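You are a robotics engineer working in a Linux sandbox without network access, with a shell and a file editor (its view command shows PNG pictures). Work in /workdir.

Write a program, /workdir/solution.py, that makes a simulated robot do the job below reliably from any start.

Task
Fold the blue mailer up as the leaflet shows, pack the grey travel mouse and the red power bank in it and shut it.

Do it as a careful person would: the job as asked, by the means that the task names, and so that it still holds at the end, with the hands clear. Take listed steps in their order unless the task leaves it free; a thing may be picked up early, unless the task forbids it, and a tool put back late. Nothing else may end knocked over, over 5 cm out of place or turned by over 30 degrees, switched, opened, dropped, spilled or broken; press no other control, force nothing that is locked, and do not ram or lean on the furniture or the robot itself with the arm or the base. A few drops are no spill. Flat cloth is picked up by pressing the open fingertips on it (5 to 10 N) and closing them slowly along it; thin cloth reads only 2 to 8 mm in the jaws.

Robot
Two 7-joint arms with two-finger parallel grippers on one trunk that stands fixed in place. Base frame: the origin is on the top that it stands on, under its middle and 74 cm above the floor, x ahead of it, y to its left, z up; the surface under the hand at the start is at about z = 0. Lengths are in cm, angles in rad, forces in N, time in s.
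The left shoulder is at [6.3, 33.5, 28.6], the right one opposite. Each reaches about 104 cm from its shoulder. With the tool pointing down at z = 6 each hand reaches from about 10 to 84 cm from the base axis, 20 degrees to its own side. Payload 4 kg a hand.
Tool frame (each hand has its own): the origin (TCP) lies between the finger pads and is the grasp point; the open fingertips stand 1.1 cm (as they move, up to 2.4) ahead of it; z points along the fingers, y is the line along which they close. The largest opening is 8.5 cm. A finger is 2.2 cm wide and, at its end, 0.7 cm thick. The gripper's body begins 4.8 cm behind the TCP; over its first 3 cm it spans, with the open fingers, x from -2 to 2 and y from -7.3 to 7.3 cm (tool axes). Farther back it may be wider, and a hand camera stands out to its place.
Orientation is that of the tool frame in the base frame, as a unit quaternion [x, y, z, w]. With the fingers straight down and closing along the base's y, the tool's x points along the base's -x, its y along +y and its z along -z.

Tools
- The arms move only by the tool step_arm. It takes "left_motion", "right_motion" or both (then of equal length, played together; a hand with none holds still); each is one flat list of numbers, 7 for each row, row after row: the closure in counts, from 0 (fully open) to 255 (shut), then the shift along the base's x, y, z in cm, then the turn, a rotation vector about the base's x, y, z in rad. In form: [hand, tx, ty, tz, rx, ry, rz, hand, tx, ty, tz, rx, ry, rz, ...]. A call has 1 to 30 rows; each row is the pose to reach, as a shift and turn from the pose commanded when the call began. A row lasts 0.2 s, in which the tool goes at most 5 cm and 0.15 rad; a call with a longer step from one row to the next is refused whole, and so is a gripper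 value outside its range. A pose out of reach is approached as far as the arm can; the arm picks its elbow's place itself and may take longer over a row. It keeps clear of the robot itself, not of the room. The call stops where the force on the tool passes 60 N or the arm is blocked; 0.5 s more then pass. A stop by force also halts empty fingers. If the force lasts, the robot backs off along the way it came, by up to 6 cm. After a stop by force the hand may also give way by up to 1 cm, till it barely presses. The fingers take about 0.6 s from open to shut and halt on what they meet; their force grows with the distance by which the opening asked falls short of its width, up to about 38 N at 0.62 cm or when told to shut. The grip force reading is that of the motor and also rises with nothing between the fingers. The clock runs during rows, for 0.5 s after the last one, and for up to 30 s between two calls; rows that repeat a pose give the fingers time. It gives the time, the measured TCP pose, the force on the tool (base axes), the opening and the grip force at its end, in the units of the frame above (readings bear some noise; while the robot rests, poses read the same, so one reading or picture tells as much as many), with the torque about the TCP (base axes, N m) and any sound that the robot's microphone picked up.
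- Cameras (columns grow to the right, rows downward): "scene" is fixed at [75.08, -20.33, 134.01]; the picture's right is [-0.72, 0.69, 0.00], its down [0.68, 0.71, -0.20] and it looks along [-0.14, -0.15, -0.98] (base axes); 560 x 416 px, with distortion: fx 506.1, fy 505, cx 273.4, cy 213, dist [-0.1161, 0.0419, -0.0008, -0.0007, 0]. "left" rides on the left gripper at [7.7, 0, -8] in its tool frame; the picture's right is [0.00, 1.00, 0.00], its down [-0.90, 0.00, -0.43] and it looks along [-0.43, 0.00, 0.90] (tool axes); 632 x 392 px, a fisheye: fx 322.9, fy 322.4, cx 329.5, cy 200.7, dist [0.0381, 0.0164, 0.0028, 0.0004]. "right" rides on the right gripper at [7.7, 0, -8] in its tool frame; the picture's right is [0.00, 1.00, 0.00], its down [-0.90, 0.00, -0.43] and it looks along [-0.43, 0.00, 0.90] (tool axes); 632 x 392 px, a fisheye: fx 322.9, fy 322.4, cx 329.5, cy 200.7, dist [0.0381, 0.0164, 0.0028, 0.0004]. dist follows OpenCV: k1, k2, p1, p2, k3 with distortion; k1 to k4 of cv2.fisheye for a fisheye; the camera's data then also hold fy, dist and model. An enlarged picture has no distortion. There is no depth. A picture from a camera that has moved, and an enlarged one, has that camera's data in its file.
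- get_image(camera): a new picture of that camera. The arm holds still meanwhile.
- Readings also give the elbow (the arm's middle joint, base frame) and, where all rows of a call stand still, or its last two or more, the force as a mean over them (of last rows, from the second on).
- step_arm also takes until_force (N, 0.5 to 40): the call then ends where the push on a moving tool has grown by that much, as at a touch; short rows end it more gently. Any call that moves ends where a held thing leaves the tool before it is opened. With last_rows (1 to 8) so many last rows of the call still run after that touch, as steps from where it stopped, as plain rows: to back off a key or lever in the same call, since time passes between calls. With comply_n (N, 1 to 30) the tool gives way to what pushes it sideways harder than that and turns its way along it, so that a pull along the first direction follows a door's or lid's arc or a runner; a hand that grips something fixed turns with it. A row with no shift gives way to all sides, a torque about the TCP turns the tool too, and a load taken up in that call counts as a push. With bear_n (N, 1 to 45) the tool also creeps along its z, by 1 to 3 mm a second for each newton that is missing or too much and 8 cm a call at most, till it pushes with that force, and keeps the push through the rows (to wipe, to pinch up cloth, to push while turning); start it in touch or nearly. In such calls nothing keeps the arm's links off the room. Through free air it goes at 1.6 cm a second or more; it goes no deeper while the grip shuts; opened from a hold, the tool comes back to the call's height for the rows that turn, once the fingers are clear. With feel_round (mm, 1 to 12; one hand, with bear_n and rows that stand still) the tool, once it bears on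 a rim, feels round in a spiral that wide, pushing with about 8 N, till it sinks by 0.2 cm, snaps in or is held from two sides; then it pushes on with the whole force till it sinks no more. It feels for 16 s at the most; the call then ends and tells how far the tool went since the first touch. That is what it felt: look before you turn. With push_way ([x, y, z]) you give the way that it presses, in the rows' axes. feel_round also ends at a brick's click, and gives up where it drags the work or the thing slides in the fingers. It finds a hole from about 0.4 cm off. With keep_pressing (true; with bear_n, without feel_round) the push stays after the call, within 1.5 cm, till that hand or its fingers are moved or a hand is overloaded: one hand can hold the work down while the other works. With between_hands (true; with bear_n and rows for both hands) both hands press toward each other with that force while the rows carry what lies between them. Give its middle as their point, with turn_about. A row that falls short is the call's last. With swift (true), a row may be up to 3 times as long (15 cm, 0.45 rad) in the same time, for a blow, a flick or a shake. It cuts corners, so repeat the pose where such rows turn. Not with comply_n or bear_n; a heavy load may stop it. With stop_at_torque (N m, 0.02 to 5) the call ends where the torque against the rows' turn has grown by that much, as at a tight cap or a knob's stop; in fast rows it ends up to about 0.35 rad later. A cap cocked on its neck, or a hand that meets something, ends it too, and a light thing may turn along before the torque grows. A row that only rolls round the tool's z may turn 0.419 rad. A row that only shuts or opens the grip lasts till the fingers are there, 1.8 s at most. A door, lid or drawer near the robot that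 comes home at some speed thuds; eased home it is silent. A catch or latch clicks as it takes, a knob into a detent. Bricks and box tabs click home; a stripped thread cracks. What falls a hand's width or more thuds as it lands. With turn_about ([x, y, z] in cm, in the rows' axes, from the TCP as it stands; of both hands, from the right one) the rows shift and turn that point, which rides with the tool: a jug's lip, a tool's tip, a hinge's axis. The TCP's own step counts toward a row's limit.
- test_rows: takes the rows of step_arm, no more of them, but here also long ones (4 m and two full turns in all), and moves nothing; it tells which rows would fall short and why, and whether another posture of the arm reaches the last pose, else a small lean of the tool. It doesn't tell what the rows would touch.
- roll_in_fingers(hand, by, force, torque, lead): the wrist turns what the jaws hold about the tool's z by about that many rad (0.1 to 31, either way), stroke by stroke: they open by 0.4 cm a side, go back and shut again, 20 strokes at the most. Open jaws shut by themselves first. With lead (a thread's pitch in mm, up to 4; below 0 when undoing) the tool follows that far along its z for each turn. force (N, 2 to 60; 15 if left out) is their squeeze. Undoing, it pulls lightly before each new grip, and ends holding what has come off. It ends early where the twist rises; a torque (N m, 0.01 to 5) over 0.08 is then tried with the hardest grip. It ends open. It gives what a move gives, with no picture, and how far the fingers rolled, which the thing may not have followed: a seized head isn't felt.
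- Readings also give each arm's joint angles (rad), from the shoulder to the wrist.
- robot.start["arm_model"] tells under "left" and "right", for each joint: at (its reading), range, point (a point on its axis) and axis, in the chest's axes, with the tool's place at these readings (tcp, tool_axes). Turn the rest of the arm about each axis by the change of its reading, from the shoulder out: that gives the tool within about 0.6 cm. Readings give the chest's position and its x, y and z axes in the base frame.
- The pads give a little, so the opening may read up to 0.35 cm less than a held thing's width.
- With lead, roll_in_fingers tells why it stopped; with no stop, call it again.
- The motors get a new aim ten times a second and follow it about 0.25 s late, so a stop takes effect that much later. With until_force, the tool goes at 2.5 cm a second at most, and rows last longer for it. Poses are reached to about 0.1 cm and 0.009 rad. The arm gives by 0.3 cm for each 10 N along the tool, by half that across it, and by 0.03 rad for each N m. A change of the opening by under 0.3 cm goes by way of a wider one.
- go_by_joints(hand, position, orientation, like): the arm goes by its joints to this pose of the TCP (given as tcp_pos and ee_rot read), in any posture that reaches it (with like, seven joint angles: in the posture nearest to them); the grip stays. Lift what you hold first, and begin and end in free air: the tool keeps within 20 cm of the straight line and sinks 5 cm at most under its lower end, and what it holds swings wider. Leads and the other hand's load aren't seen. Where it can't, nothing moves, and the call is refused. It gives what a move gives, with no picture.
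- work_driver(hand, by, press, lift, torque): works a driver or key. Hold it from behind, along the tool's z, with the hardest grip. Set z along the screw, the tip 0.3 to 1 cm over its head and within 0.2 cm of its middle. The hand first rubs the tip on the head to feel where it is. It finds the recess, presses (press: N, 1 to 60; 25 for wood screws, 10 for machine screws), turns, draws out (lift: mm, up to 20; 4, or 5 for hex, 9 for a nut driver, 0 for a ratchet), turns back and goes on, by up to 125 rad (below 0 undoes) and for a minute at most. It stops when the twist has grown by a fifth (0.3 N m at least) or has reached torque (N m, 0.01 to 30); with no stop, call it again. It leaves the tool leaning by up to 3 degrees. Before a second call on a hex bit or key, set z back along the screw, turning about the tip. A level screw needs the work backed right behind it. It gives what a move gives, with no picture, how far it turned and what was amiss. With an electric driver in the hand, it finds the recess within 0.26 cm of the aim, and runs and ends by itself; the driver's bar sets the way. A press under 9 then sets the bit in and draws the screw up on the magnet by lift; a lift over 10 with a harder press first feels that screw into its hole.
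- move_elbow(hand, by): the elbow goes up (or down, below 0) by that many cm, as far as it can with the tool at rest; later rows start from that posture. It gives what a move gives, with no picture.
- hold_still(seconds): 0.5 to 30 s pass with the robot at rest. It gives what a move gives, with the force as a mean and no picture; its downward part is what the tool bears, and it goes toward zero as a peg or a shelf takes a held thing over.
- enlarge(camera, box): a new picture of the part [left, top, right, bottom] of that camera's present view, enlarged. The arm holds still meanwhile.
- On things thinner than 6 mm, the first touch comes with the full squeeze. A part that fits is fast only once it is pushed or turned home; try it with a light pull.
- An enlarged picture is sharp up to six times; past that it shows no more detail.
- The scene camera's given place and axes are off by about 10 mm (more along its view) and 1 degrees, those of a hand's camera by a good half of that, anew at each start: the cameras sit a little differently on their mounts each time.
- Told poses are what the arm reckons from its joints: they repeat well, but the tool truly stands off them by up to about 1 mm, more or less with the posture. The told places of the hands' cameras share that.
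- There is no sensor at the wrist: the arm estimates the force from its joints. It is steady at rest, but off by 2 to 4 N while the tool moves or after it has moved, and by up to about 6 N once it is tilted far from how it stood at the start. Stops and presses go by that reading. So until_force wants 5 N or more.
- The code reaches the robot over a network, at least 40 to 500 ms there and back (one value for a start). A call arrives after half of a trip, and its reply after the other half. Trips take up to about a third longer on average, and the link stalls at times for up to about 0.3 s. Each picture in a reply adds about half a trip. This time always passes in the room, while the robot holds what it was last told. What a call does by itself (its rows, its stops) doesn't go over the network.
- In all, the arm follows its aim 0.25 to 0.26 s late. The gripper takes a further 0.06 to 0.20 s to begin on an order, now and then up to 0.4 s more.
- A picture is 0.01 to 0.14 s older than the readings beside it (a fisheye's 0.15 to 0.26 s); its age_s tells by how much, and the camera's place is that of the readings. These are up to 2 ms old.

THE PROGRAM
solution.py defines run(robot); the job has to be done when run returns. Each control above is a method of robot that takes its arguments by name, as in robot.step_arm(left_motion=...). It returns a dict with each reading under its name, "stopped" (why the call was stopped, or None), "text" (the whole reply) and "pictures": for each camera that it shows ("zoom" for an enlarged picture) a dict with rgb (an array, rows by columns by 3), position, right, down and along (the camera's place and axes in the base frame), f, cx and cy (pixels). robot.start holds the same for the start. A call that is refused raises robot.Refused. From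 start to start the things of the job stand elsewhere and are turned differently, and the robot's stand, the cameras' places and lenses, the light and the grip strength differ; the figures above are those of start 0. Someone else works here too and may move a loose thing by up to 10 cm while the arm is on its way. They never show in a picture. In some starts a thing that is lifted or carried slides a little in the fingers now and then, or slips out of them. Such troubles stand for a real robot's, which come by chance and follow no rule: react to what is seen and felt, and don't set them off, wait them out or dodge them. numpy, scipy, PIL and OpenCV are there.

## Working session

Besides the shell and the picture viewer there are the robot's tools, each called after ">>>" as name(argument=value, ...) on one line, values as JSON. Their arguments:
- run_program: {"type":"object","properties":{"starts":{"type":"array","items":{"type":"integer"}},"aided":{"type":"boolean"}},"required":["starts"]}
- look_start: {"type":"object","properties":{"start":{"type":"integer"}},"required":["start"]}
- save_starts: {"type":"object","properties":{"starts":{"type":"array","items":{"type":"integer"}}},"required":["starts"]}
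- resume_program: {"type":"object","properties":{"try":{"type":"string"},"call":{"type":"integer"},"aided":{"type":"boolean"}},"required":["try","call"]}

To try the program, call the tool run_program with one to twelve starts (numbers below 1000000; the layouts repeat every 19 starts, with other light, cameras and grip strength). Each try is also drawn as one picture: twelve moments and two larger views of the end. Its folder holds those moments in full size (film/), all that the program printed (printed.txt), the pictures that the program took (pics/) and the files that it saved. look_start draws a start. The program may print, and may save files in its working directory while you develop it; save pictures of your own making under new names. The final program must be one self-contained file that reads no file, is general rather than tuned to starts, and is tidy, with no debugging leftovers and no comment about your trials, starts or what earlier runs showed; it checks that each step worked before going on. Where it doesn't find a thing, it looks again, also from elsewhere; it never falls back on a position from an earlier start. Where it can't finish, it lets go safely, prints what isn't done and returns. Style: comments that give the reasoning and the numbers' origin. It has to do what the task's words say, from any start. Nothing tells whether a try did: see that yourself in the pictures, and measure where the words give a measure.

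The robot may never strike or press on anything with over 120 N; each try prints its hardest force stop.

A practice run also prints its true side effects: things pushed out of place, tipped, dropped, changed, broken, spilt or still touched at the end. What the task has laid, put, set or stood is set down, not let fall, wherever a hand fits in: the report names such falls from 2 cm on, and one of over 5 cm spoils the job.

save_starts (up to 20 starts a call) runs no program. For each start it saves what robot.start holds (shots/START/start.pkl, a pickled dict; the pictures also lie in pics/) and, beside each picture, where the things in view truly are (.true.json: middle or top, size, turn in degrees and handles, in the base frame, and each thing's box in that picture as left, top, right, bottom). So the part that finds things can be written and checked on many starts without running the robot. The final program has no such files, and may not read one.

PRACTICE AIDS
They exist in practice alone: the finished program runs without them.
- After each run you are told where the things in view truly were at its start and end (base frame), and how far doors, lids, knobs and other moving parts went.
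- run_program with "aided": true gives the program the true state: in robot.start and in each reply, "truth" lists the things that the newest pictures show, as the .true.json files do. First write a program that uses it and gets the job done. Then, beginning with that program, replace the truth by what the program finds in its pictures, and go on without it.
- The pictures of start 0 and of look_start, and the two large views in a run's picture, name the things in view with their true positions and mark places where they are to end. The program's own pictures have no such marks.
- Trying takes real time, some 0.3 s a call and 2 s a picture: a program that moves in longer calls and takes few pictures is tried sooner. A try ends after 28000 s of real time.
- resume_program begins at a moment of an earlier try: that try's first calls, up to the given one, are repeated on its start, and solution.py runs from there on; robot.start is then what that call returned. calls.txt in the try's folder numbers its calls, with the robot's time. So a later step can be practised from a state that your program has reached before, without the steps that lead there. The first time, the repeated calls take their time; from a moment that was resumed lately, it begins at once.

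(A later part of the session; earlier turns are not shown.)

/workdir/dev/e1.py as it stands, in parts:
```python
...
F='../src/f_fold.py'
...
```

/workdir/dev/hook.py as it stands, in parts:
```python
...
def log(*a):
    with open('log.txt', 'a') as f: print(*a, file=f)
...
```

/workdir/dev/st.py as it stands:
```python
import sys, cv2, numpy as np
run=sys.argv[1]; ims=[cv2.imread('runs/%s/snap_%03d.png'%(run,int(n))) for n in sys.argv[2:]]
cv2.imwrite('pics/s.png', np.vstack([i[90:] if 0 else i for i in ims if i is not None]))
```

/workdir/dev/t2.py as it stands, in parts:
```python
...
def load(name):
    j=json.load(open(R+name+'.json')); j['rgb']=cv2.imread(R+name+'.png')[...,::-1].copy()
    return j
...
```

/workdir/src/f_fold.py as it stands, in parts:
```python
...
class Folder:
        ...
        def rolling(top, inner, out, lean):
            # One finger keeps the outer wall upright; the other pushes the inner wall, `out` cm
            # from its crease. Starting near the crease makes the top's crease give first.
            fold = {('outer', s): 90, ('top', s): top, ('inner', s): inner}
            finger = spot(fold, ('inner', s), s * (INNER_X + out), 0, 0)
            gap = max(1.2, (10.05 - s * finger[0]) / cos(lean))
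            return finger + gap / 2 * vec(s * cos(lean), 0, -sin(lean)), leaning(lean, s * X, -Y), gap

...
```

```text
truly, parts that move: blue mailer left lid wing turns from 90 (shut) to 0 (open) degrees: 0 at the start, 0 to 172 on the way, 92 at the end; blue mailer tuck flap turns from 90 (shut) to 0 (open) degrees: -0 at the start, -0 to 108.9 on the way, 88.4 at the end; blue mailer lid turns from 90 (shut) to 0 (open) degrees: -0 at the start, -0.6 to 91.1 on the way, 91.1 at the end; blue mailer left back ear turns from 90 (shut) to 0 (open) degrees: 0 at the start, -11.7 to 163.9 on the way, 89.5 at the end; blue mailer right front ear turns from 90 (shut) to 0 (open) degrees: -0 at the start, -18.2 to 162.4 on the way, 89.5 at the end; blue mailer right inner wall turns from 90 (shut) to 0 (open) degrees: 0 at the start, 0 to 109.6 on the way, 100.1 at the end; blue mailer right wall top turns from 90 (shut) to 0 (open) degrees: 0 at the start, 0 to 87.3 on the way, 79.1 at the end; blue mailer back wall turns from 90 (shut) to 0 (open) degrees: -0 at the start, -0.4 to 142.9 on the way, 91.2 at the end
The mailer is folded, packed and shut.

start 56: the program ran to its end; ended at 623 s after 282 calls; force stops 0; side effects: none; picture: runs/060_start56/film.png
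truly, at the start (base frame, cm): blue mailer middle [57.4, -29.5, 0.2], turned 146.0 degrees; grey travel mouse middle [58.7, -65.7, 1.1], turned -47.0 degrees; blue mailer inside top [57.2, -29.8, 0.3], turned 146.0 degrees; red power bank middle [26.4, -38.6, 0.9], turned 34.0 degrees; blue mailer tuck flap middle [42.6, -51.4, 0.2], turned to -0.0 degrees (shut 90.0, open 0.0); leaflet middle [34.8, -71.4, 13.3], turned 133.0 degrees; blue mailer lid middle [47.4, -44.3, 0.2], turned to -0.0 degrees (shut 90.0, open 0.0); blue mailer right lid wing middle [38.2, -38.2, 0.2], turned to 0.0 degrees (shut 90.0, open 0.0); blue mailer right inner wall middle [40.9, -18.3, 0.2], turned to 0.0 degrees (shut 90.0, open 0.0); blue mailer right wall top middle [43.7, -20.2, 0.2], turned to 0.0 degrees (shut 90.0, open 0.0); blue mailer left lid wing middle [56.5, -50.6, 0.2], turned to 0.0 degrees (shut 90.0, open 0.0); blue mailer right front ear middle [52.3, -15.3, 0.2], turned to -0.0 degrees (shut 90.0, open 0.0); blue mailer back wall middle [52.3, -37.0, 0.2], turned to -0.0 degrees (shut 90.0, open 0.0); blue mailer right back ear middle [42.4, -30.1, 0.2], turned to 0.0 degrees (shut 90.0, open 0.0); blue mailer right outer wall middle [46.6, -22.2, 0.2], turned to -0.0 degrees (shut 90.0, open 0.0); dishcloth middle [15.9, 5.5, 1.6], its own corners [[14.9, -0.6, 0.2], [6.7, 1.9, 0.1], [20.9, 16.9, 0.1], [30.6, 0.1, 0.1]], 33% lying open
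truly, at the end (base frame, cm): blue mailer middle [45.9, -22.6, 0.2], turned 100.0 degrees; blue mailer right wall top middle [44.3, -13.2, 6.5], turned to 83.0 degrees (shut 90.0, open 0.0); blue mailer left wall top middle [47.4, -32.0, 6.5], turned to 83.4 degrees (shut 90.0, open 0.0); blue mailer right outer wall middle [44.2, -12.9, 3.3], turned to 89.6 degrees (shut 90.0, open 0.0); blue mailer right lid wing middle [44.4, -14.1, 3.9], turned to 91.3 degrees (shut 90.0, open 0.0); blue mailer left outer wall middle [47.5, -32.3, 3.3], turned to 89.6 degrees (shut 90.0, open 0.0); blue mailer right inner wall middle [44.4, -13.6, 3.4], turned to 96.3 degrees (shut 90.0, open 0.0); blue mailer left lid wing middle [47.3, -31.2, 3.9], turned to 89.7 degrees (shut 90.0, open 0.0); blue mailer left inner wall middle [47.4, -31.6, 3.4], turned to 95.9 degrees (shut 90.0, open 0.0); blue mailer lid middle [45.8, -22.6, 6.2], turned to 91.1 degrees (shut 90.0, open 0.0); blue mailer front wall middle [51.7, -21.6, 3.3], turned to 89.1 degrees (shut 90.0, open 0.0); blue mailer tuck flap middle [51.4, -21.7, 3.2], turned to 88.5 degrees (shut 90.0, open 0.0); blue mailer back wall middle [40.1, -23.6, 3.3], turned to 91.2 degrees (shut 90.0, open 0.0); leaflet middle [34.8, -71.4, 13.3], turned 133.0 degrees; dishcloth middle [15.9, 5.5, 1.6], its own corners [[14.9, -0.6, 0.2], [6.7, 1.9, 0.1], [20.9, 16.9, 0.1], [30.6, 0.1, 0.1]], 33% lying open; red plug middle [78.8, -62.1, 0.6], turned 135.0 degrees
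truly, parts that move: blue mailer tuck flap turns from 90 (shut) to 0 (open) degrees: -0 at the start, -0 to 109.4 on the way, 88.5 at the end; blue mailer lid turns from 90 (shut) to 0 (open) degrees: -0 at the start, -1.3 to 91.1 on the way, 91.1 at the end; blue mailer right lid wing turns from 90 (shut) to 0 (open) degrees: 0 at the start, 0 to 172 on the way, 91.3 at the end; blue mailer right inner wall turns from 90 (shut) to 0 (open) degrees: 0 at the start, 0 to 109 on the way, 96.3 at the end; blue mailer right wall top turns from 90 (shut) to 0 (open) degrees: 0 at the start, 0 to 99.5 on the way, 83 at the end; blue mailer left lid wing turns from 90 (shut) to 0 (open) degrees: 0 at the start, -0.6 to 172 on the way, 89.7 at the end; blue mailer right front ear turns from 90 (shut) to 0 (open) degrees: -0 at the start, -27.9 to 163 on the way, 89.5 at the end; blue mailer back wall turns from 90 (shut) to 0 (open) degrees: -0 at the start, -0.4 to 142.8 on the way, 91.2 at the end
The mailer is folded, packed and shut.
```

```bash
cd /workdir/runs; for k in 42 46 47 52 54; do echo == $k; awk '/STEP.*rolling/{c++} c==1' 060_start$k/log.txt | cut -c1-170; done
```

```text
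== 42
STEP call 116 t274 elbow -18: rolling the inner wall at the right hand
  117 press_ears:12  M0.3,-0.1,0.2 y-0 t0 |L 9.9,-0.0,7.0 F-1,2,-1 g6.9 s18 r55
  118 press_ears:13 bw=72 fw=78 M0.3,-0.1,0.2 y-0 t0 |L 9.7,-0.1,6.0 F-1,0,5 g7.0 s17 r56
  119 press_ears:15 bw=92 rbe=92 fw=70 M0.3,-0.1,0.2 y-0 t0 |L 9.2,-0.1,4.3 F0,0,4 g2.0 s22 r47
  120 press_ears:17  M0.3,-0.1,0.2 y-0 t0 |L 9.1,0.2,3.2 F1,-0,9 g2.3 s22 r48
  121 ease:2 fw=76 M0.4,0.6,0.2 y+2 t0 |L 9.1,0.4,2.9 F2,0,19 g2.7 s23 r45
  122 ease:2 bw=86 fw=71 M0.4,0.6,0.2 y+1 t0 |L 9.0,0.5,3.5 F4,-2,20 g3.2 s25 r39
LOOK 125 [[155, 120], [15, 6], [200, 127]] 1.2s err -0.22,-0.51 y-0.9 fw 84/71 rfe 94/83 row 54/41 lbe 89/84 lfe 87/80 low 36/41
  126 roll_wall:23 low=35 M0.2,0.5,0.2 y+1 t0 |R -25.8,0.1,1.1 F0,-2,2 g0.0 s9 r28
  127 roll_wall:24 lbe=89 low=84 lfe=87 M0.2,0.5,0.2 y+1 t0 |R -10.7,0.1,8.2 F-2,-3,2 g0.0 s1 r26
  128 roll_wall:32 lbe=93 low=91 lwt=14 liw=11 lfe=92 M0.2,0.5,0.2 y+1 t0 |R -9.3,0.1,7.3 F-3,-3,4 g3.1 s1 r31
  129 roll_wall:32 lbe=112 lwt=55 liw=31 lfe=102 M0.3,0.6,0.2 y+1 t0 |R -8.1,0.1,5.3 F-3,-2,6 g4.8 s6 r41
  130 roll_wall:32 lbe=90 lwt=25 liw=108 lfe=89 M0.2,0.6,0.2 y+1 t0 |R -7.9,-0.1,3.9 F9,4,32 g3.7 s15 r31
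  131 let_go:9 bw=76 rfe=74 M0.2,0.6,0.2 y+1 t0 |L 9.2,-2.6,17.6 F2,-1,2 g5.2 s27 r12
  132 let_go:9 lbe=84 rbe=84 liw=61 lfe=80 M-0.1,0.9,0.2 y+1 t0 |R -8.7,0.2,18.4 F1,1,0 g5.6 s14 r40
  133 settle:3 low=51 M-0.1,0.9,0.2 y+1 t0 |L 18.9,-3.0,22.0 F0,2,-2 g4.1 s11 r47 |R -19.0,-3.0,22.0 F-1,-1,2 g4.0 s19 r24
LOOK 136 [[222, 218], [169, 151], [159, 136]] 0.4s err -0.27,0.09 y-0.4 rbe 94/84 rfe 93/74 lfe 87/80 lwt 45/28 liw 44/61
== 46
STEP call 118 t262 elbow -18: rolling the inner wall at the right hand
  119 press_ears:12  |L 9.8,0.0,6.9 F0,-1,0 g6.5 s15 r55
  120 press_ears:13 bw=69 fw=75 |L 9.7,-0.2,6.2 F-1,-1,7 g6.7 s14 r56
  121 press_ears:15 bw=92 rbe=90 fw=92 rfe=90 |L 9.1,-0.0,4.5 F-0,-1,9 g2.2 s19 r47
  122 press_ears:17  |L 9.0,0.0,4.3 F2,0,19 g2.2 s19 r47
  123 ease:2  |L 9.0,0.4,4.0 F2,-1,20 g3.4 s21 r42
  124 ease:2 bw=89 |L 9.0,0.7,4.2 F5,1,21 g3.5 s22 r36
LOOK 127 [[113, 93], [17, 11], [151, 130]] 0.4s err -0.08,0.23 y0.2 rbe 95/91 row 16/41 lfe 87/79
  128 ease:2 bw=86 |L 9.0,0.5,4.4 F4,3,22 g3.8 s23 r33
  129 roll_wall:23 low=38 |R -25.9,0.0,1.2 F-2,0,0 g0.0 s8 r29
  130 roll_wall:24 lbe=89 low=84 lfe=89 |R -10.8,0.1,8.3 F-5,-0,-1 g0.0 s1 r26
  131 roll_wall:32 low=90 lwt=16 liw=12 |R -9.3,0.0,7.4 F-6,0,3 g3.2 s1 r32
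  132 roll_wall:32 lwt=68 liw=19 |R -8.1,-0.0,5.3 F-4,0,3 g4.9 s5 r40
    >> stopped in row 10 (right hand): the held thing left the tool; the commanded pose is now the measured one
  134 roll_wall:32 lwt=71 liw=83 |R -8.6,-0.0,2.6 F-0,1,1 g2.9 s15 r30
  135 roll_wall:39 liw=111 |R -9.5,0.0,1.4 F-0,0,3 g0.9 s15 r30
  136 roll_wall:45  |R -9.4,-0.2,0.3 F-0,2,25 g0.9 s14 r30
  137 roll_wall:48  M-0.1,-0.1,0.7 y-1 t3 |R -9.5,-0.0,1.3 F3,-0,-4 g1.0 s15 r30
  138 roll_wall:49 lwt=67 M-0.1,-0.1,0.7 y-1 t3 |L 9.0,-0.1,4.2 F3,-3,22 g2.7 s19 r47
  139 roll_wall:50  |R -9.7,-0.1,0.3 F-4,7,27 g0.9 s14 r30
  140 leave_wall:2 row=39 liw=73 M-0.1,-0.1,0.2 y-1 t1 |R -7.5,0.0,8.1 F-2,0,0 g5.0 s16 r33
  141 leave_wall:7 bw=91 M-0.1,-0.1,0.2 y-1 t1 |R -13.0,-3.0,16.1 F-1,-0,0 g5.0 s15 r46
  142 roll_wall:53 rbe=83 rfe=83 lwt=39 liw=66 lfe=79 |L 10.1,0.7,15.5 F-0,0,2 g1.9 s19 r34
  143 settle:3 lbe=85 low=51 |L 19.1,-3.1,22.0 F1,-3,0 g4.0 s9 r48 |R -19.0,-3.0,22.0 F-3,1,1 g4.0 s16 r26
LOOK 146 [[214, 199], [235, 176], [211, 166]] 1.2s err -0.07,-0.47 y-0.5 fw 83/91 bw 74/91 rbe 90/83 rfe 92/83 lbe 90/85 lfe 87/79 liw 52/66
== 47
STEP call 118 t262 elbow -17: rolling the inner wall at the right hand
  119 press_ears:12  |L 9.9,0.1,7.1 F0,0,1 g6.8 s18 r55
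  120 press_ears:13 fw=75 bw=70 |L 9.7,-0.1,6.2 F0,0,7 g7.0 s17 r56
  121 press_ears:15 fw=88 bw=91 rfe=88 rbe=91 |L 9.1,0.0,4.5 F2,-0,8 g2.0 s22 r47
  122 press_ears:17  |L 8.9,0.1,4.4 F2,1,20 g2.0 s22 r48
  123 ease:2 rfe=91 rbe=93 |L 8.8,0.1,4.4 F3,-4,20 g1.8 s24 r42
  124 ease:2 fw=92 |L 8.9,0.7,4.3 F3,-0,20 g3.2 s26 r37
LOOK 127 [[124, 115], [18, 14], [155, 148]] 0.4s err -0.06,0.12 y-0.1 rbe 105/92 rfe 84/90 lbe 91/83 lfe 86/79 low 36/41
  128 roll_wall:23 bw=89 low=37 |R -25.9,0.1,1.1 F-3,-2,1 g0.0 s9 r28
  129 roll_wall:24 lbe=89 low=84 lfe=89 |R -10.7,0.0,8.2 F-5,-5,2 g0.0 s1 r26
  130 roll_wall:32 low=90 lwt=15 liw=12 |R -9.4,0.0,7.4 F-7,-4,5 g3.1 s1 r32
  131 roll_wall:32 lwt=69 liw=18 |R -8.1,0.0,5.3 F-3,-4,2 g4.9 s5 r40
  132 roll_wall:32 lwt=79 liw=74 |R -8.5,0.0,2.6 F1,-1,3 g2.9 s15 r30
  133 roll_wall:39 lwt=68 liw=112 |R -9.4,0.1,1.3 F3,1,1 g0.9 s15 r30
  134 roll_wall:45  |R -9.4,0.1,1.0 F2,11,47 g0.9 s15 r29
  135 roll_wall:48  M0.1,-0.1,0.3 y+0 t1 |R -9.4,0.1,1.4 F2,-1,-5 g0.9 s15 r29
  136 roll_wall:49  M0.1,-0.1,0.4 y+0 t1 |L 8.8,0.2,4.4 F2,1,21 g1.9 s22 r48
  137 roll_wall:50  |R -9.4,0.0,1.0 F1,10,46 g0.9 s14 r30
  138 leave_wall:2 low=86 lwt=52 liw=78 M0.1,-0.1,0.4 y+0 t1 |R -7.5,0.1,8.0 F-1,-1,-2 g5.0 s16 r32
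  139 leave_wall:7 bw=92 l=-2 M0.1,-0.1,0.3 y+0 t1 |R -12.9,-2.9,16.0 F1,-0,-1 g5.0 s15 r46
  140 roll_wall:53 rfe=82 rbe=83 low=51 lfe=80 lwt=43 liw=65 |L 10.2,0.3,15.5 F1,1,-1 g1.9 s22 r33
  141 settle:3 lbe=83 |L 19.0,-3.1,22.0 F2,-0,-1 g4.0 s10 r47 |R -18.9,-2.9,21.9 F-1,-3,0 g4.0 s16 r26
LOOK 144 [[201, 189], [178, 126], [173, 112]] 0.9s err -0.14,0.11 y-0.5 fw 96/92 bw 74/92 rbe 99/83 lbe 92/83 lfe 86/80 lwt 50/43 liw 71/65
== 52
STEP call 117 t252 elbow -18: rolling the inner wall at the right hand
  118 press_ears:12  M0.3,-0.1,0.2 y+0 t0 |L 9.8,-0.0,7.0 F1,1,-0 g6.6 s-5 r57
  119 press_ears:13 bw=70 fw=75 M0.3,-0.1,0.2 y+0 t0 |L 9.7,-0.1,6.2 F-0,-0,8 g6.6 s-5 r58
  120 press_ears:15 bw=92 rfe=89 fw=91 rbe=94 M0.3,-0.1,0.2 y+0 t0 |L 9.0,0.0,4.6 F1,1,9 g1.7 s-2 r48
  121 press_ears:17  M0.3,-0.1,0.2 y+0 t0 |L 9.0,0.0,4.5 F3,1,19 g1.8 s-2 r48
  122 ease:2  M0.3,-0.1,0.2 y+0 t0 |L 8.9,0.4,4.0 F0,0,14 g2.7 s0 r43
  123 ease:2 rfe=83 fw=73 M0.4,0.1,0.2 y+1 t0 |L 8.9,0.7,3.7 F-1,-2,16 g3.5 s2 r38
LOOK 126 [[103, 102], [10, 5], [158, 133]] 0.3s err -0.32,-0.48 y-1.9 fw 87/73 rbe 91/95 row 30/42 lbe 86/82 lfe 86/79 low 36/40
    >> stopped in row 2 (left hand): the held thing left the tool; the commanded pose is now the measured one
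  128 ease:2 lbe=88 M0.4,1.1,0.2 y+4 t0 |L 8.6,2.0,2.3 F0,-2,6 g3.7 s3 r37
  129 roll_wall:23 low=36 M0.4,1.1,0.2 y+4 t0 |R -26.0,0.1,1.2 F1,-0,2 g0.0 s7 r28
  130 roll_wall:24 bw=76 lbe=84 low=74 rbe=85 lfe=83 M1.6,1.3,0.2 y+4 t0 |R -10.8,-0.0,8.3 F-1,-1,1 g0.0 s-1 r26
  131 roll_wall:32 low=83 row=40 fw=70 lfe=87 M2.3,1.4,0.2 y+4 t0 |R -9.5,0.0,7.3 F-1,-0,2 g3.1 s0 r32
  132 roll_wall:32 bw=73 lbe=105 low=94 lfe=102 M3.1,1.5,0.2 y+4 t0 |R -8.3,0.1,5.1 F-2,-0,-0 g4.8 s4 r42
  133 roll_wall:32 bw=68 lbe=128 low=101 fw=65 lwt=8 liw=5 lfe=122 M4.1,1.7,0.2 y+5 t0 |R -8.6,-0.0,2.7 F-1,-1,4 g2.8 s14 r31
  134 roll_wall:39 lbe=110 low=98 lfe=108 M4.2,1.7,0.2 y+5 t0 |R -9.6,0.0,1.3 F-0,-1,-0 g0.0 s14 r30
  135 roll_wall:45 bw=65 lbe=118 fw=63 lfe=114 M4.2,1.7,0.2 y+5 t0 |R -9.6,-0.0,-0.0 F-3,3,20 g0.0 s13 r30
  136 roll_wall:48 lbe=109 lfe=107 M4.2,1.8,0.2 y+4 t0 |R -9.5,0.0,1.6 F-1,1,-2 g0.0 s14 r30
  137 roll_wall:49 lbe=82 low=60 lwt=2 liw=2 lfe=79 M12.0,3.9,0.2 y+11 t0 |L 9.1,1.0,0.5 F2,2,5 g1.9 s-1 r53
  138 roll_wall:50 low=56 M12.0,4.0,0.2 y+11 t0 |R -9.5,-0.0,-0.0 F1,4,19 g0.0 s13 r30
  139 leave_wall:2 low=62 M12.0,4.0,0.2 y+11 t0 |R -7.6,-0.0,8.1 F1,1,-1 g5.0 s15 r33
  140 leave_wall:7 low=54 M11.9,4.0,0.2 y+11 t0 |R -13.0,-3.0,16.1 F1,0,-0 g5.0 s14 r47
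  141 roll_wall:53  M11.9,4.2,0.2 y+11 t0 |L 9.8,0.3,15.4 F-1,0,1 g1.8 s0 r34
  142 settle:3 rwt=1 M11.9,4.2,0.2 y+11 t0 |L 19.0,-3.0,22.0 F2,1,1 g4.3 s-4 r46 |R -19.0,-2.9,22.0 F0,-0,0 g4.0 s14 r25
LOOK 145 [[183, 171], [112, 91], [157, 126]] 0.4s err -0.47,0.26 y-0.3 rbe 93/84 lfe 84/79
STEP call 145 t302 elbow -15: turning the mailer to the arms
  146 pinch_front:7 fw=70 M0.6,0.0,0.2 y+0 t0 |L 3.5,-7.0,3.3 F0,0,0 g0.3 s7 r53
  147 carry:2 fw=58 M0.6,-0.2,1.4 y+0 t12 |L 3.5,-7.0,5.8 F2,-0,1 g0.3 s7 r54
  148 carry:5  M0.6,-0.2,1.4 y-0 t12 |L 3.5,-7.0,5.8 F2,3,1 g0.3 s6 r50
  149 turn_to_arms:4 fw=70 M0.6,0.0,0.2 y-0 t0 |L 3.4,-7.0,3.3 F1,2,-0 g0.3 s5 r50
  150 release_front:1  M0.6,0.0,0.2 y-0 t0 |L 6.0,-8.9,14.4 F2,-1,0 g4.0 s5 r40
  151 settle:3  M0.6,0.0,0.2 y-0 t0 |L 19.0,-3.0,22.0 F-0,3,-0 g4.0 s-4 r46 |R -19.1,-3.0,22.0 F1,-0,0 g4.0 s14 r26
LOOK 154 [[214, 203], [168, 158], [170, 158]] 0.3s err -0.39,0.09 y0.2 rbe 89/84 lbe 86/82 lfe 85/79
== 54
STEP call 118 t261 elbow -17: rolling the inner wall at the right hand
  119 press_ears:12  |L 9.8,-0.0,7.0 F-0,0,1 g6.8 s-5 r57
  120 press_ears:13 bw=67 |L 9.8,-0.0,6.3 F-1,-1,7 g7.0 s-5 r58
  121 press_ears:15 bw=89 rfe=90 fw=92 rbe=94 |L 9.0,-0.3,4.8 F1,-2,11 g2.0 s-2 r49
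  122 press_ears:17 bw=92 |L 9.0,-0.1,4.5 F2,-1,19 g2.2 s-2 r49
  123 ease:2  |L 8.9,0.4,3.9 F3,0,18 g3.8 s-0 r44
  124 ease:2  |L 8.9,0.5,4.1 F3,-3,20 g3.6 s1 r40
LOOK 127 [[86, 78], [18, 12], [148, 141]] 0.3s err -0.17,0.17 y0.2 rfe 80/91 row 22/41 lbe 91/84 lfe 90/80
  128 ease:2 bw=88 |L 8.8,0.6,4.3 F2,1,22 g3.8 s2 r37
  129 roll_wall:23 low=38 |R -25.9,0.1,1.1 F1,1,-0 g0.0 s6 r28
  130 roll_wall:24 lbe=89 low=84 lfe=89 |R -10.7,0.1,8.2 F-1,-2,1 g0.0 s-1 r25
  131 roll_wall:32 low=90 lwt=14 liw=10 |R -9.4,0.1,7.4 F-3,-2,2 g3.1 s-0 r31
  132 roll_wall:32 lwt=70 liw=17 |R -8.1,0.1,5.2 F-2,-0,2 g4.9 s3 r42
  133 roll_wall:32 low=81 lwt=80 |R -8.4,-0.0,2.8 F2,-3,6 g6.0 s14 r30
  134 let_go:9 bw=81 fw=81 liw=21 M0.2,-0.6,0.2 y-3 t0 |L 9.3,-3.2,18.3 F-0,-0,0 g5.9 s4 r10
  135 let_go:9 lbe=84 rfe=82 low=50 lfe=80 lwt=43 M0.3,-0.6,0.2 y-3 t0 |R -8.5,0.1,18.5 F0,-1,-2 g8.0 s13 r40
  136 settle:3 rbe=86 M0.3,-0.6,0.2 y-3 t0 |L 19.0,-2.9,22.0 F-2,0,1 g4.0 s-2 r43 |R -19.0,-2.9,21.6 F2,-0,-1 g4.0 s16 r25
LOOK 139 [[186, 156], [182, 168], [158, 150]] 0.4s err -0.20,0.12 y-0.2 fw 73/81 bw 76/81 rbe 95/86 lbe 91/84 lfe 90/80
```

```bash
cd /workdir/runs; cat > ../dev/rolls.py <<'E'
import glob,re,sys
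for run in sorted(r for a in sys.argv[1:] for r in glob.glob('/workdir/runs/%s'%a)):
    L=open(run+'/log.txt').read().split('\n'); st={}; cur=None; n=0; out=[]; M='0'
    for l in L:
        if l.startswith('STEP'):
            cur=l if 'rolling' in l or 'pressing' in l else None
            if cur: n+=1; out.append([run[-11:].replace('_start',':')[-6:]+' '+('P' if 'pressing' in l else 'R' if 'right' in l else 'L')])
            continue
        for k,v in re.findall(r'(\w+)=(-?\d+)',l): st[k]=v
        if not cur: continue
        e='l' if 'right' in cur else 'r'
        if 'click' in l: out[-1].append('CLICK%d'%l.count('click'))
        m=re.match(r'\s+\d+ (roll_wall|press_home|leave_wall):(\d+).*\|%s (\S+),(\S+),(\S+) F(\S+) g(\S+)'%('R' if e=='l' else 'L'),l)
        if m and float(m[5])<3 and abs(float(m[3]))<11:
            mm=re.search(r' M(\S+) y(\S+)',l)
            out[-1].append('[t%s i%s z%s F%s g%s%s]'%(st.get(e+'wt'),st.get(e+'iw'),m[5],m[6].split(',')[2],m[7],' w%s,%s M%s'%(st.get('fw'),st.get('bw'),mm and mm[1][:-4]+mm[2]) if len(out[-1])==1 else ''))
    for o in out[:3]: print(*o)
E
python3 ../dev/rolls.py '05[89]_start*' '060_start*'
```

```text
/058:0 R [t98 i57 z2.4 F-0 g2.9 w89,86 M0.3,-0.1-1] [t72 i108 z1.5 F8 g0.9] CLICK2 [t82 i98 z0.5 F32 g0.9]
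/058:0 L [t99 i54 z2.6 F1 g2.8 w89,86 MNone] [t71 i109 z1.6 F2 g0.9] [t75 i105 z1.5 F38 g0.9] CLICK2
058:10 R [t99 i53 z2.6 F4 g2.9 w90,90 MNone] [t72 i108 z1.5 F10 g0.9] CLICK2 [t84 i96 z0.5 F38 g0.9]
058:10 L [t99 i51 z2.8 F3 g2.9 w90,90 MNone] [t73 i108 z1.9 F10 g0.9] CLICK2 [t81 i99 z1.1 F33 g0.9]
058:12 R [t99 i54 z2.4 F3 g2.9 w90,87 MNone] [t72 i108 z1.5 F7 g0.9] CLICK2 [t84 i97 z0.9 F45 g0.9]
058:12 L [t99 i50 z2.8 F2 g2.9 w90,87 MNone] [t72 i109 z1.8 F6 g0.9] CLICK2 [t81 i99 z1.5 F40 g0.9]
058:15 R [t98 i56 z2.6 F-1 g2.8 w90,91 MNone] [t81 i88 z1.7 F9 g1.9]
058:15 R [t61 i94 z2.3 F3 g2.9 w92,86 MNone] [t70 i110 z1.0 F1 g0.9] [t70 i110 z0.3 F38 g0.9] [t70 i110 z1.1 F-5 g1.0] [t70 i110 z0.3 F39 g0.9]
058:15 L [t90 i63 z2.7 F2 g2.9 w89,83 M-0.0,-0.8+0] [t70 i110 z1.5 F2 g0.9] CLICK2 [t81 i100 z1.0 F31 g0.9]
/058:3 R [t68 i87 z2.6 F1 g2.9 w91,83 M0.2,-0.3-0] [t68 i111 z1.3 F0 g0.9] [t68 i111 z0.7 F33 g0.9] [t68 i111 z1.4 F-4 g1.0] [t68 i111 z0.6 F35 g0.9]
/058:3 R [t46 i108 z2.6 F2 g2.9 w90,84 MNone] [t57 i122 z1.3 F1 g0.9] [t60 i119 z0.6 F32 g0.9] [t60 i119 z1.3 F-6 g1.0] [t60 i119 z0.5 F31 g0.9]
/058:3 R [t44 i110 z2.6 F3 g2.8 w92,83 M0.3,-0.2+0] [t58 i122 z1.3 F-0 g0.9] [t61 i119 z0.5 F30 g0.9] [t61 i119 z1.3 F-5 g1.0] [t61 i119 z0.4 F29 g0.9]
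/058:5 R [t67 i89 z2.6 F5 g2.9 w91,82 M0.3,-0.2+1] [t67 i112 z1.3 F2 g0.9] [t67 i112 z0.9 F45 g0.9] [t67 i112 z1.4 F-2 g0.9] [t70 i112 z0.9 F45 g0.9]
/058:5 R [t50 i108 z2.5 F4 g2.9 w91,81 M0.5,-1.7+2] [t59 i120 z1.1 F2 g1.0] [t62 i118 z0.8 F46 g1.0] [t62 i118 z1.3 F-4 g1.0] [t66 i114 z0.7 F44 g1.0]
/058:5 R [t40 i112 z2.5 F3 g3.0 w90,83 M0.4,-1.5+1] [t57 i122 z1.2 F2 g0.9] [t61 i119 z0.8 F44 g0.9] [t61 i119 z1.4 F-3 g1.0] [t64 i116 z0.8 F45 g0.9]
059:20 R [t99 i54 z2.6 F2 g2.9 w90,89 MNone] [t74 i106 z1.7 F5 g0.9] CLICK2 [t83 i97 z1.4 F52 g0.9]
059:20 L [t98 i56 z2.4 F1 g2.9 w90,89 MNone] [t72 i109 z1.4 F1 g0.9] [t80 i101 z1.3 F38 g0.9] CLICK2
059:21 R [t91 i63 z2.6 F3 g2.9 w90,84 MNone] [t71 i109 z1.4 F5 g0.9] CLICK2 [t82 i99 z1.2 F52 g0.9]
059:21 L [t92 i60 z2.7 F5 g3.0 w90,84 MNone] [t71 i109 z1.5 F6 g0.9] [t71 i109 z1.5 F42 g0.9]
059:21 P CLICK2 [t82 i99 z1.7 F0 g0.9] [t82 i99 z0.9 F32 g0.9]
059:22 R [t98 i55 z2.5 F2 g3.0 w91,90 MNone] [t82 i86 z1.6 F5 g2.0] [t69 i111 z1.4 F6 g0.9] [t69 i111 z0.3 F27 g0.9] [t69 i111 z1.3 F-5 g1.0] [t69 i111 z0.3 F29 g0.9]
059:22 P [t75 i104 z1.6 F0 g0.9 w86,83 MNone] CLICK2 [t80 i100 z0.3 F27 g0.9]
059:22 L [t90 i65 z2.5 F3 g2.9 w86,83 MNone] [t71 i109 z1.4 F4 g0.9] CLICK2 [t80 i100 z0.5 F23 g0.9]
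059:23 R
059:23 R
059:23 R [t31 i124 z2.6 F-1 g2.9 w91,86 M0.3,-1.3-0] [t56 i124 z1.2 F0 g0.9] [t60 i120 z1.1 F47 g0.9] [t60 i120 z1.4 F-5 g0.9] [t63 i117 z1.0 F48 g0.9]
059:24 R
059:24 R
059:24 R [t48 i109 z2.3 F1 g2.9 w90,86 MNone] [t59 i121 z1.0 F1 g0.9] [t63 i117 z0.6 F42 g0.9] [t63 i117 z1.2 F-5 g0.9] [t67 i113 z0.6 F39 g0.9]
059:25 R [t1 i2 z2.4 F0 g2.9 w90,87 M0.2,-0.4-1] [t1 i2 z1.2 F-0 g0.3] [t1 i2 z0.5 F35 g0.3] [t1 i2 z1.3 F-5 g0.3] [t1 i2 z0.5 F34 g0.3]
059:26 R [t151 i1 z1.7 F6 g3.0 w58,58 M-0.8,2.1+5]
059:27 R [t98 i56 z2.6 F4 g2.7 w92,90 M0.3,-0.3-1] [t70 i110 z1.4 F6 g0.9] [t79 i101 z0.5 F36 g0.9] [t79 i101 z1.2 F-3 g1.0] CLICK2 [t79 i101 z0.4 F34 g0.9]
059:30 R [t99 i55 z2.6 F3 g2.9 w91,90 MNone] [t74 i98 z1.8 F12 g1.6] [t74 i108 z1.5 F5 g0.9] CLICK2 [t83 i97 z0.5 F33 g0.9]
059:30 L [t99 i51 z2.7 F4 g2.9 w91,90 MNone] [t71 i109 z1.6 F8 g0.9] CLICK2 [t82 i99 z0.9 F32 g0.9]
059:32 R [t99 i55 z2.6 F3 g2.9 w90,91 MNone] [t71 i109 z1.5 F7 g0.9] CLICK2 [t84 i96 z0.4 F30 g0.9]
059:32 L [t99 i50 z2.9 F5 g3.0 w90,91 MNone] [t84 i82 z1.8 F5 g2.1] [t71 i110 z1.7 F7 g0.9] CLICK2 [t81 i100 z1.4 F38 g0.9]
059:34 R [t99 i56 z2.6 F2 g2.9 w91,87 M0.3,-0.1-0] [t72 i108 z1.6 F7 g0.9] CLICK2 [t84 i97 z0.5 F34 g0.9]
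059:34 L [t99 i52 z2.7 F2 g3.0 w91,87 MNone] [t71 i109 z1.5 F6 g0.9] CLICK2 [t81 i100 z0.8 F29 g0.9]
060:21 R [t98 i55 z2.6 F5 g2.9 w92,89 M0.3,-0.2-1] [t70 i110 z1.6 F11 g1.0] [t70 i110 z1.1 F49 g0.9] [t73 i108 z1.4 F-3 g1.0] [t73 i108 z1.0 F48 g1.0]
060:21 P [t75 i104 z1.5 F4 g0.9 w92,83 MNone] CLICK2 [t81 i100 z1.4 F56 g0.9]
060:21 L [t90 i62 z2.7 F5 g2.9 w90,83 M-0.0,0.3+0] [t71 i109 z1.6 F7 g0.9] [t71 i109 z1.6 F43 g0.9]
060:40 R [t98 i56 z2.6 F4 g2.9 w92,88 MNone] [t72 i108 z1.6 F7 g1.0] [t76 i105 z0.8 F41 g0.9] [t76 i105 z1.4 F-5 g1.0] CLICK2 [t81 i100 z0.6 F37 g1.0]
060:40 L [t99 i52 z2.7 F0 g2.9 w90,88 MNone] [t71 i109 z1.6 F0 g0.9] CLICK2 [t81 i99 z1.0 F30 g0.9]
060:42 R
060:42 R
060:42 R
060:43 R [t98 i56 z2.7 F2 g2.7 w92,90 MNone] [t70 i110 z1.6 F6 g0.9] CLICK2 [t80 i100 z0.6 F34 g0.9]
060:43 L [t99 i52 z2.7 F2 g2.9 w92,90 MNone] [t71 i109 z1.5 F4 g0.9] CLICK2 [t80 i100 z1.3 F37 g0.9]
060:44 R [t97 i56 z2.6 F3 g2.9 w92,86 MNone] [t69 i111 z1.6 F8 g0.9] [t69 i111 z0.3 F26 g0.9] [t69 i111 z1.2 F-2 g1.0] [t72 i108 z0.3 F28 g0.9]
060:44 P [t72 i105 z1.6 F1 g0.9 w83,83 M-0.0,-0.4-0] [t78 i102 z0.3 F29 g0.9]
060:44 L [t89 i65 z2.7 F5 g2.7 w83,83 MNone] [t71 i109 z1.5 F6 g1.0] CLICK2 [t81 i99 z0.6 F27 g0.9]
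060:45 R [t98 i54 z2.6 F2 g2.9 w92,88 MNone] [t69 i111 z1.5 F8 g1.0] [t69 i111 z0.3 F29 g1.0] [t69 i111 z1.3 F-5 g1.0] [t72 i111 z0.3 F32 g0.9]
060:45 P [t75 i107 z1.6 F-1 g0.9 w83,91 M-0.0,-0.4+0] CLICK2 [t80 i100 z0.4 F30 g0.9]
060:45 L [t90 i62 z2.6 F2 g2.9 w83,91 M0.0,-0.3+0] [t71 i109 z1.6 F7 g0.9] CLICK2 [t82 i99 z0.8 F29 g0.9]
060:46 R [t71 i83 z2.6 F1 g2.9 w92,86 MNone] [t71 i111 z1.4 F3 g0.9] [t71 i111 z0.3 F25 g0.9] [t71 i111 z1.3 F-4 g1.0] [t67 i111 z0.3 F27 g0.9]
060:46 R [t48 i107 z2.6 F1 g2.9 w92,87 M0.3,-0.5+2] [t58 i121 z1.3 F-1 g1.0] [t61 i118 z0.5 F31 g1.0] [t61 i118 z1.3 F-4 g1.0] [t61 i118 z0.4 F32 g1.0]
060:46 R [t52 i103 z2.6 F1 g2.9 w92,92 MNone] [t58 i122 z1.3 F-2 g0.9] [t62 i118 z0.5 F31 g0.9] [t62 i118 z1.4 F-4 g1.0] [t65 i115 z0.4 F31 g0.9]
060:47 R [t79 i74 z2.6 F3 g2.9 w92,89 MNone] [t68 i112 z1.3 F1 g0.9] [t68 i112 z1.0 F47 g0.9] [t68 i112 z1.4 F-5 g0.9] [t68 i112 z1.0 F46 g0.9]
060:47 R
060:47 R [t41 i113 z2.5 F1 g2.9 w92,89 M0.1,-0.3-0] [t56 i123 z1.2 F-2 g0.9] [t60 i120 z1.1 F46 g0.9] [t60 i120 z1.4 F-5 g0.9] [t60 i120 z1.0 F45 g0.9]
060:52 R [t8 i5 z2.7 F4 g2.8 w65,68 M4.1,1.7+5] [t8 i5 z1.3 F-0 g0.0] [t8 i5 z-0.0 F20 g0.0] [t8 i5 z1.6 F-2 g0.0] [t2 i2 z-0.0 F19 g0.0]
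060:52 R [t8 i7 z2.6 F2 g2.8 w73,75 M6.0,0.4+2] [t4 i4 z1.4 F0 g0.0] [t4 i4 z-0.0 F20 g0.0] [t4 i4 z1.6 F0 g0.0] [t4 i4 z-0.0 F21 g0.0]
060:52 R
060:54 R [t80 i17 z2.8 F6 g6.0 w92,88 MNone]
060:54 R [t62 i96 z2.2 F1 g2.9 w90,87 MNone] [t67 i113 z0.9 F-1 g0.9] [t67 i113 z0.3 F34 g0.9] [t67 i113 z1.1 F-4 g1.0] [t67 i113 z0.3 F36 g0.9]
060:54 R
060:55 R [t95 i57 z2.6 F2 g2.9 w92,88 MNone] [t70 i110 z1.7 F8 g1.0] [t70 i110 z1.0 F42 g0.9] [t70 i110 z1.4 F-4 g0.9] [t75 i106 z0.9 F40 g0.9]
060:55 P [t75 i103 z1.5 F0 g0.9 w83,83 MNone] CLICK2 [t80 i100 z1.0 F43 g0.9]
060:55 L [t87 i66 z2.7 F3 g2.9 w83,83 MNone] [t70 i110 z1.5 F2 g0.9] [t70 i110 z1.4 F37 g0.9]
060:56 R [t99 i52 z2.6 F3 g2.9 w90,89 MNone] [t83 i84 z1.8 F13 g2.0] [t69 i111 z1.5 F3 g0.9] [t69 i111 z1.2 F50 g0.9] [t72 i108 z1.4 F-3 g0.9] CLICK2 [t82 i99 z1.1 F47 g1.0]
060:56 L [t100 i50 z2.8 F3 g2.9 w90,89 MNone] [t71 i109 z1.7 F8 g0.9] CLICK2 [t81 i99 z1.6 F41 g0.9]
```

```bash
cd /workdir/runs; cat > ../dev/rolls2.py <<'E'
import glob,re,sys,pickle
for run in sorted(r for a in sys.argv[1:] for r in glob.glob('/workdir/runs/%s'%a)):
    L=open(run+'/log.txt').read()
    m=re.search(r'STEP[^\n]*rolling(.*?)(STEP|$)',L,re.S)
    if not m: continue
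    b=m[1]; n=re.search(r'LOOK (\d+)',b)
    d=pickle.load(open(run+'/look_%03d.pkl'%int(n[1]),'rb')); T=d['true'][1]
    H=re.findall(r'(?:press_ears|ease):\d+.*\|L \S+?,(\S+),(\S+) F\S+?,(\S+),(\S+) g(\S+)',b)
    r=re.findall(r'roll_wall:(?:28|32|27|26) .*?lwt=(\d+)',b)
    print(run[-11:],'fw %.1f bw %.1f'%(T['wall',-1],T['wall',1]),'ears %.0f %.0f flap %.0f'%(T['ear',1,-1],T['ear',1,1],T['outer',1]),' '.join('%s,%s,g%s'%(h[0],h[1],h[4]) for h in H[2:]),r[-1:], 'click' in b)
E
python3 ../dev/rolls2.py '05[89]_start*' '060_start*'; cd ..; python3 dev/st.py 060_start47 122 124 131 132
```

```text
/058_start0 fw 89.3 bw 90.8 ears 84 87 flap 31 0.0,4.5,g2.4 -0.2,4.4,g2.0 0.1,4.2,g2.8 0.5,4.3,g3.4 [] True
058_start10 fw 88.4 bw 89.9 ears 84 86 flap 31 0.0,4.5,g2.1 0.0,4.4,g2.1 0.2,4.3,g2.8 0.4,4.2,g3.4 [] True
058_start12 fw 88.3 bw 89.8 ears 83 86 flap 31 -0.0,4.5,g2.1 0.0,4.4,g2.2 0.2,4.2,g3.0 0.5,4.2,g3.6 [] True
058_start15 fw 88.6 bw 90.7 ears 83 86 flap 30 -0.0,4.7,g1.3 0.2,4.4,g2.1 0.3,4.2,g3.0 0.5,4.2,g3.5 [] False
/058_start3 fw 92.3 bw 91.2 ears 88 86 flap 27 -0.1,4.7,g2.0 -0.0,4.5,g2.1 0.4,4.2,g2.9 0.3,4.2,g3.4 0.8,4.6,g3.9 [] False
/058_start5 fw 92.2 bw 90.7 ears 89 90 flap 42 -0.1,4.4,g2.2 -0.1,4.4,g2.3 0.2,4.2,g3.1 0.2,4.3,g3.5 0.5,4.7,g4.0 [] False
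059_start20 fw 90.0 bw 86.9 ears 87 84 flap 32 0.1,4.5,g2.1 0.1,4.4,g2.0 0.2,4.3,g2.7 0.8,4.2,g3.4 ['99'] True
059_start21 fw 90.7 bw 84.3 ears 84 85 flap 24 -0.3,4.7,g1.9 -0.2,4.4,g2.0 0.2,4.2,g2.8 0.4,4.2,g3.4 ['91'] True
059_start22 fw 92.3 bw 89.2 ears 88 89 flap 33 -0.2,4.8,g2.0 -0.2,4.5,g2.1 0.3,4.1,g3.4 0.6,4.2,g3.5 ['98'] False
059_start23 fw 92.3 bw 87.8 ears 88 86 flap 31 -0.2,4.7,g2.0 -0.1,4.5,g2.0 0.3,4.3,g2.7 0.6,4.2,g3.4 ['76'] False
059_start24 fw 92.3 bw 84.9 ears 88 86 flap 31 0.1,4.6,g2.3 0.1,4.4,g2.1 0.3,4.3,g2.8 0.6,4.2,g3.4 ['77'] False
059_start25 fw 91.7 bw 90.3 ears 87 89 flap 31 -0.1,4.7,g1.9 -0.1,4.5,g2.0 0.4,4.2,g2.8 0.7,4.2,g3.4 0.6,4.2,g3.8 [] False
059_start26 fw 58.7 bw 71.1 ears -7 81 flap 6 -0.0,4.5,g1.9 0.0,4.2,g1.9 0.5,3.7,g2.6 1.2,2.1,g3.6 ['125'] False
059_start27 fw 92.3 bw 88.5 ears 82 86 flap 0 -0.2,4.7,g1.9 -0.0,4.3,g2.0 0.1,4.2,g3.0 0.7,4.1,g3.5 ['98'] True
059_start30 fw 90.8 bw 87.6 ears 85 87 flap 23 -0.1,4.4,g1.9 -0.0,4.4,g2.1 0.2,4.2,g2.9 0.7,4.2,g3.4 ['99'] True
059_start32 fw 91.0 bw 89.0 ears 84 86 flap 18 -0.3,4.9,g1.9 -0.2,4.5,g2.1 0.3,4.2,g2.9 0.5,4.2,g3.5 ['99'] True
059_start34 fw 90.7 bw 86.6 ears 85 85 flap 28 0.0,4.5,g1.8 0.1,4.4,g2.2 0.2,4.2,g2.9 0.8,4.2,g3.5 ['99'] True
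060_start21 fw 92.3 bw 91.6 ears 91 95 flap 41 -0.1,4.6,g1.9 -0.2,4.6,g2.0 0.4,4.3,g2.8 0.6,4.1,g3.4 0.6,4.3,g3.6 ['98'] False
060_start40 fw 92.3 bw 91.3 ears 92 94 flap 41 -0.1,4.5,g1.9 -0.2,4.4,g2.0 0.4,4.2,g2.7 0.5,4.1,g3.3 0.5,4.2,g3.4 ['98'] True
060_start42 fw 70.8 bw 85.7 ears 83 93 flap 41 -0.1,4.3,g2.0 0.2,3.2,g2.3 0.4,2.9,g2.7 0.5,3.5,g3.2 ['25'] False
060_start43 fw 92.3 bw 89.7 ears 94 95 flap 41 0.0,4.5,g2.1 0.1,4.3,g2.2 0.3,4.1,g2.9 0.7,4.1,g3.6 ['98'] True
060_start44 fw 92.3 bw 89.7 ears 91 91 flap 41 -0.2,4.7,g2.0 0.0,4.3,g2.2 0.3,4.0,g3.1 0.7,4.2,g3.3 0.6,4.3,g3.7 ['97'] False
060_start45 fw 92.3 bw 90.9 ears 91 93 flap 40 -0.0,4.6,g2.0 -0.1,4.5,g2.0 0.4,4.2,g2.8 0.6,4.2,g3.4 0.8,4.3,g3.7 ['98'] False
060_start46 fw 92.3 bw 89.4 ears 90 91 flap 41 -0.0,4.5,g2.2 0.0,4.3,g2.2 0.4,4.0,g3.4 0.7,4.2,g3.5 0.5,4.4,g3.8 ['71'] False
060_start47 fw 92.3 bw 88.6 ears 90 92 flap 41 0.0,4.5,g2.0 0.1,4.4,g2.0 0.1,4.4,g1.8 0.7,4.3,g3.2 ['79'] False
060_start52 fw 72.9 bw 92.3 ears 83 95 flap 42 0.0,4.6,g1.7 0.0,4.5,g1.8 0.4,4.0,g2.7 0.7,3.7,g3.5 2.0,2.3,g3.7 ['8'] False
060_start54 fw 92.3 bw 91.3 ears 91 96 flap 41 -0.3,4.8,g2.0 -0.1,4.5,g2.2 0.4,3.9,g3.8 0.5,4.1,g3.6 0.6,4.3,g3.8 ['80'] False
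060_start55 fw 92.3 bw 91.3 ears 92 94 flap 40 -0.1,4.6,g1.9 -0.2,4.5,g2.0 0.3,4.2,g2.7 0.6,4.2,g3.3 0.5,4.3,g3.6 ['95'] False
060_start56 fw 92.3 bw 89.2 ears 91 94 flap 41 0.0,4.5,g2.1 0.1,4.3,g2.0 0.3,4.2,g2.8 0.8,4.2,g3.4 ['99'] True
```

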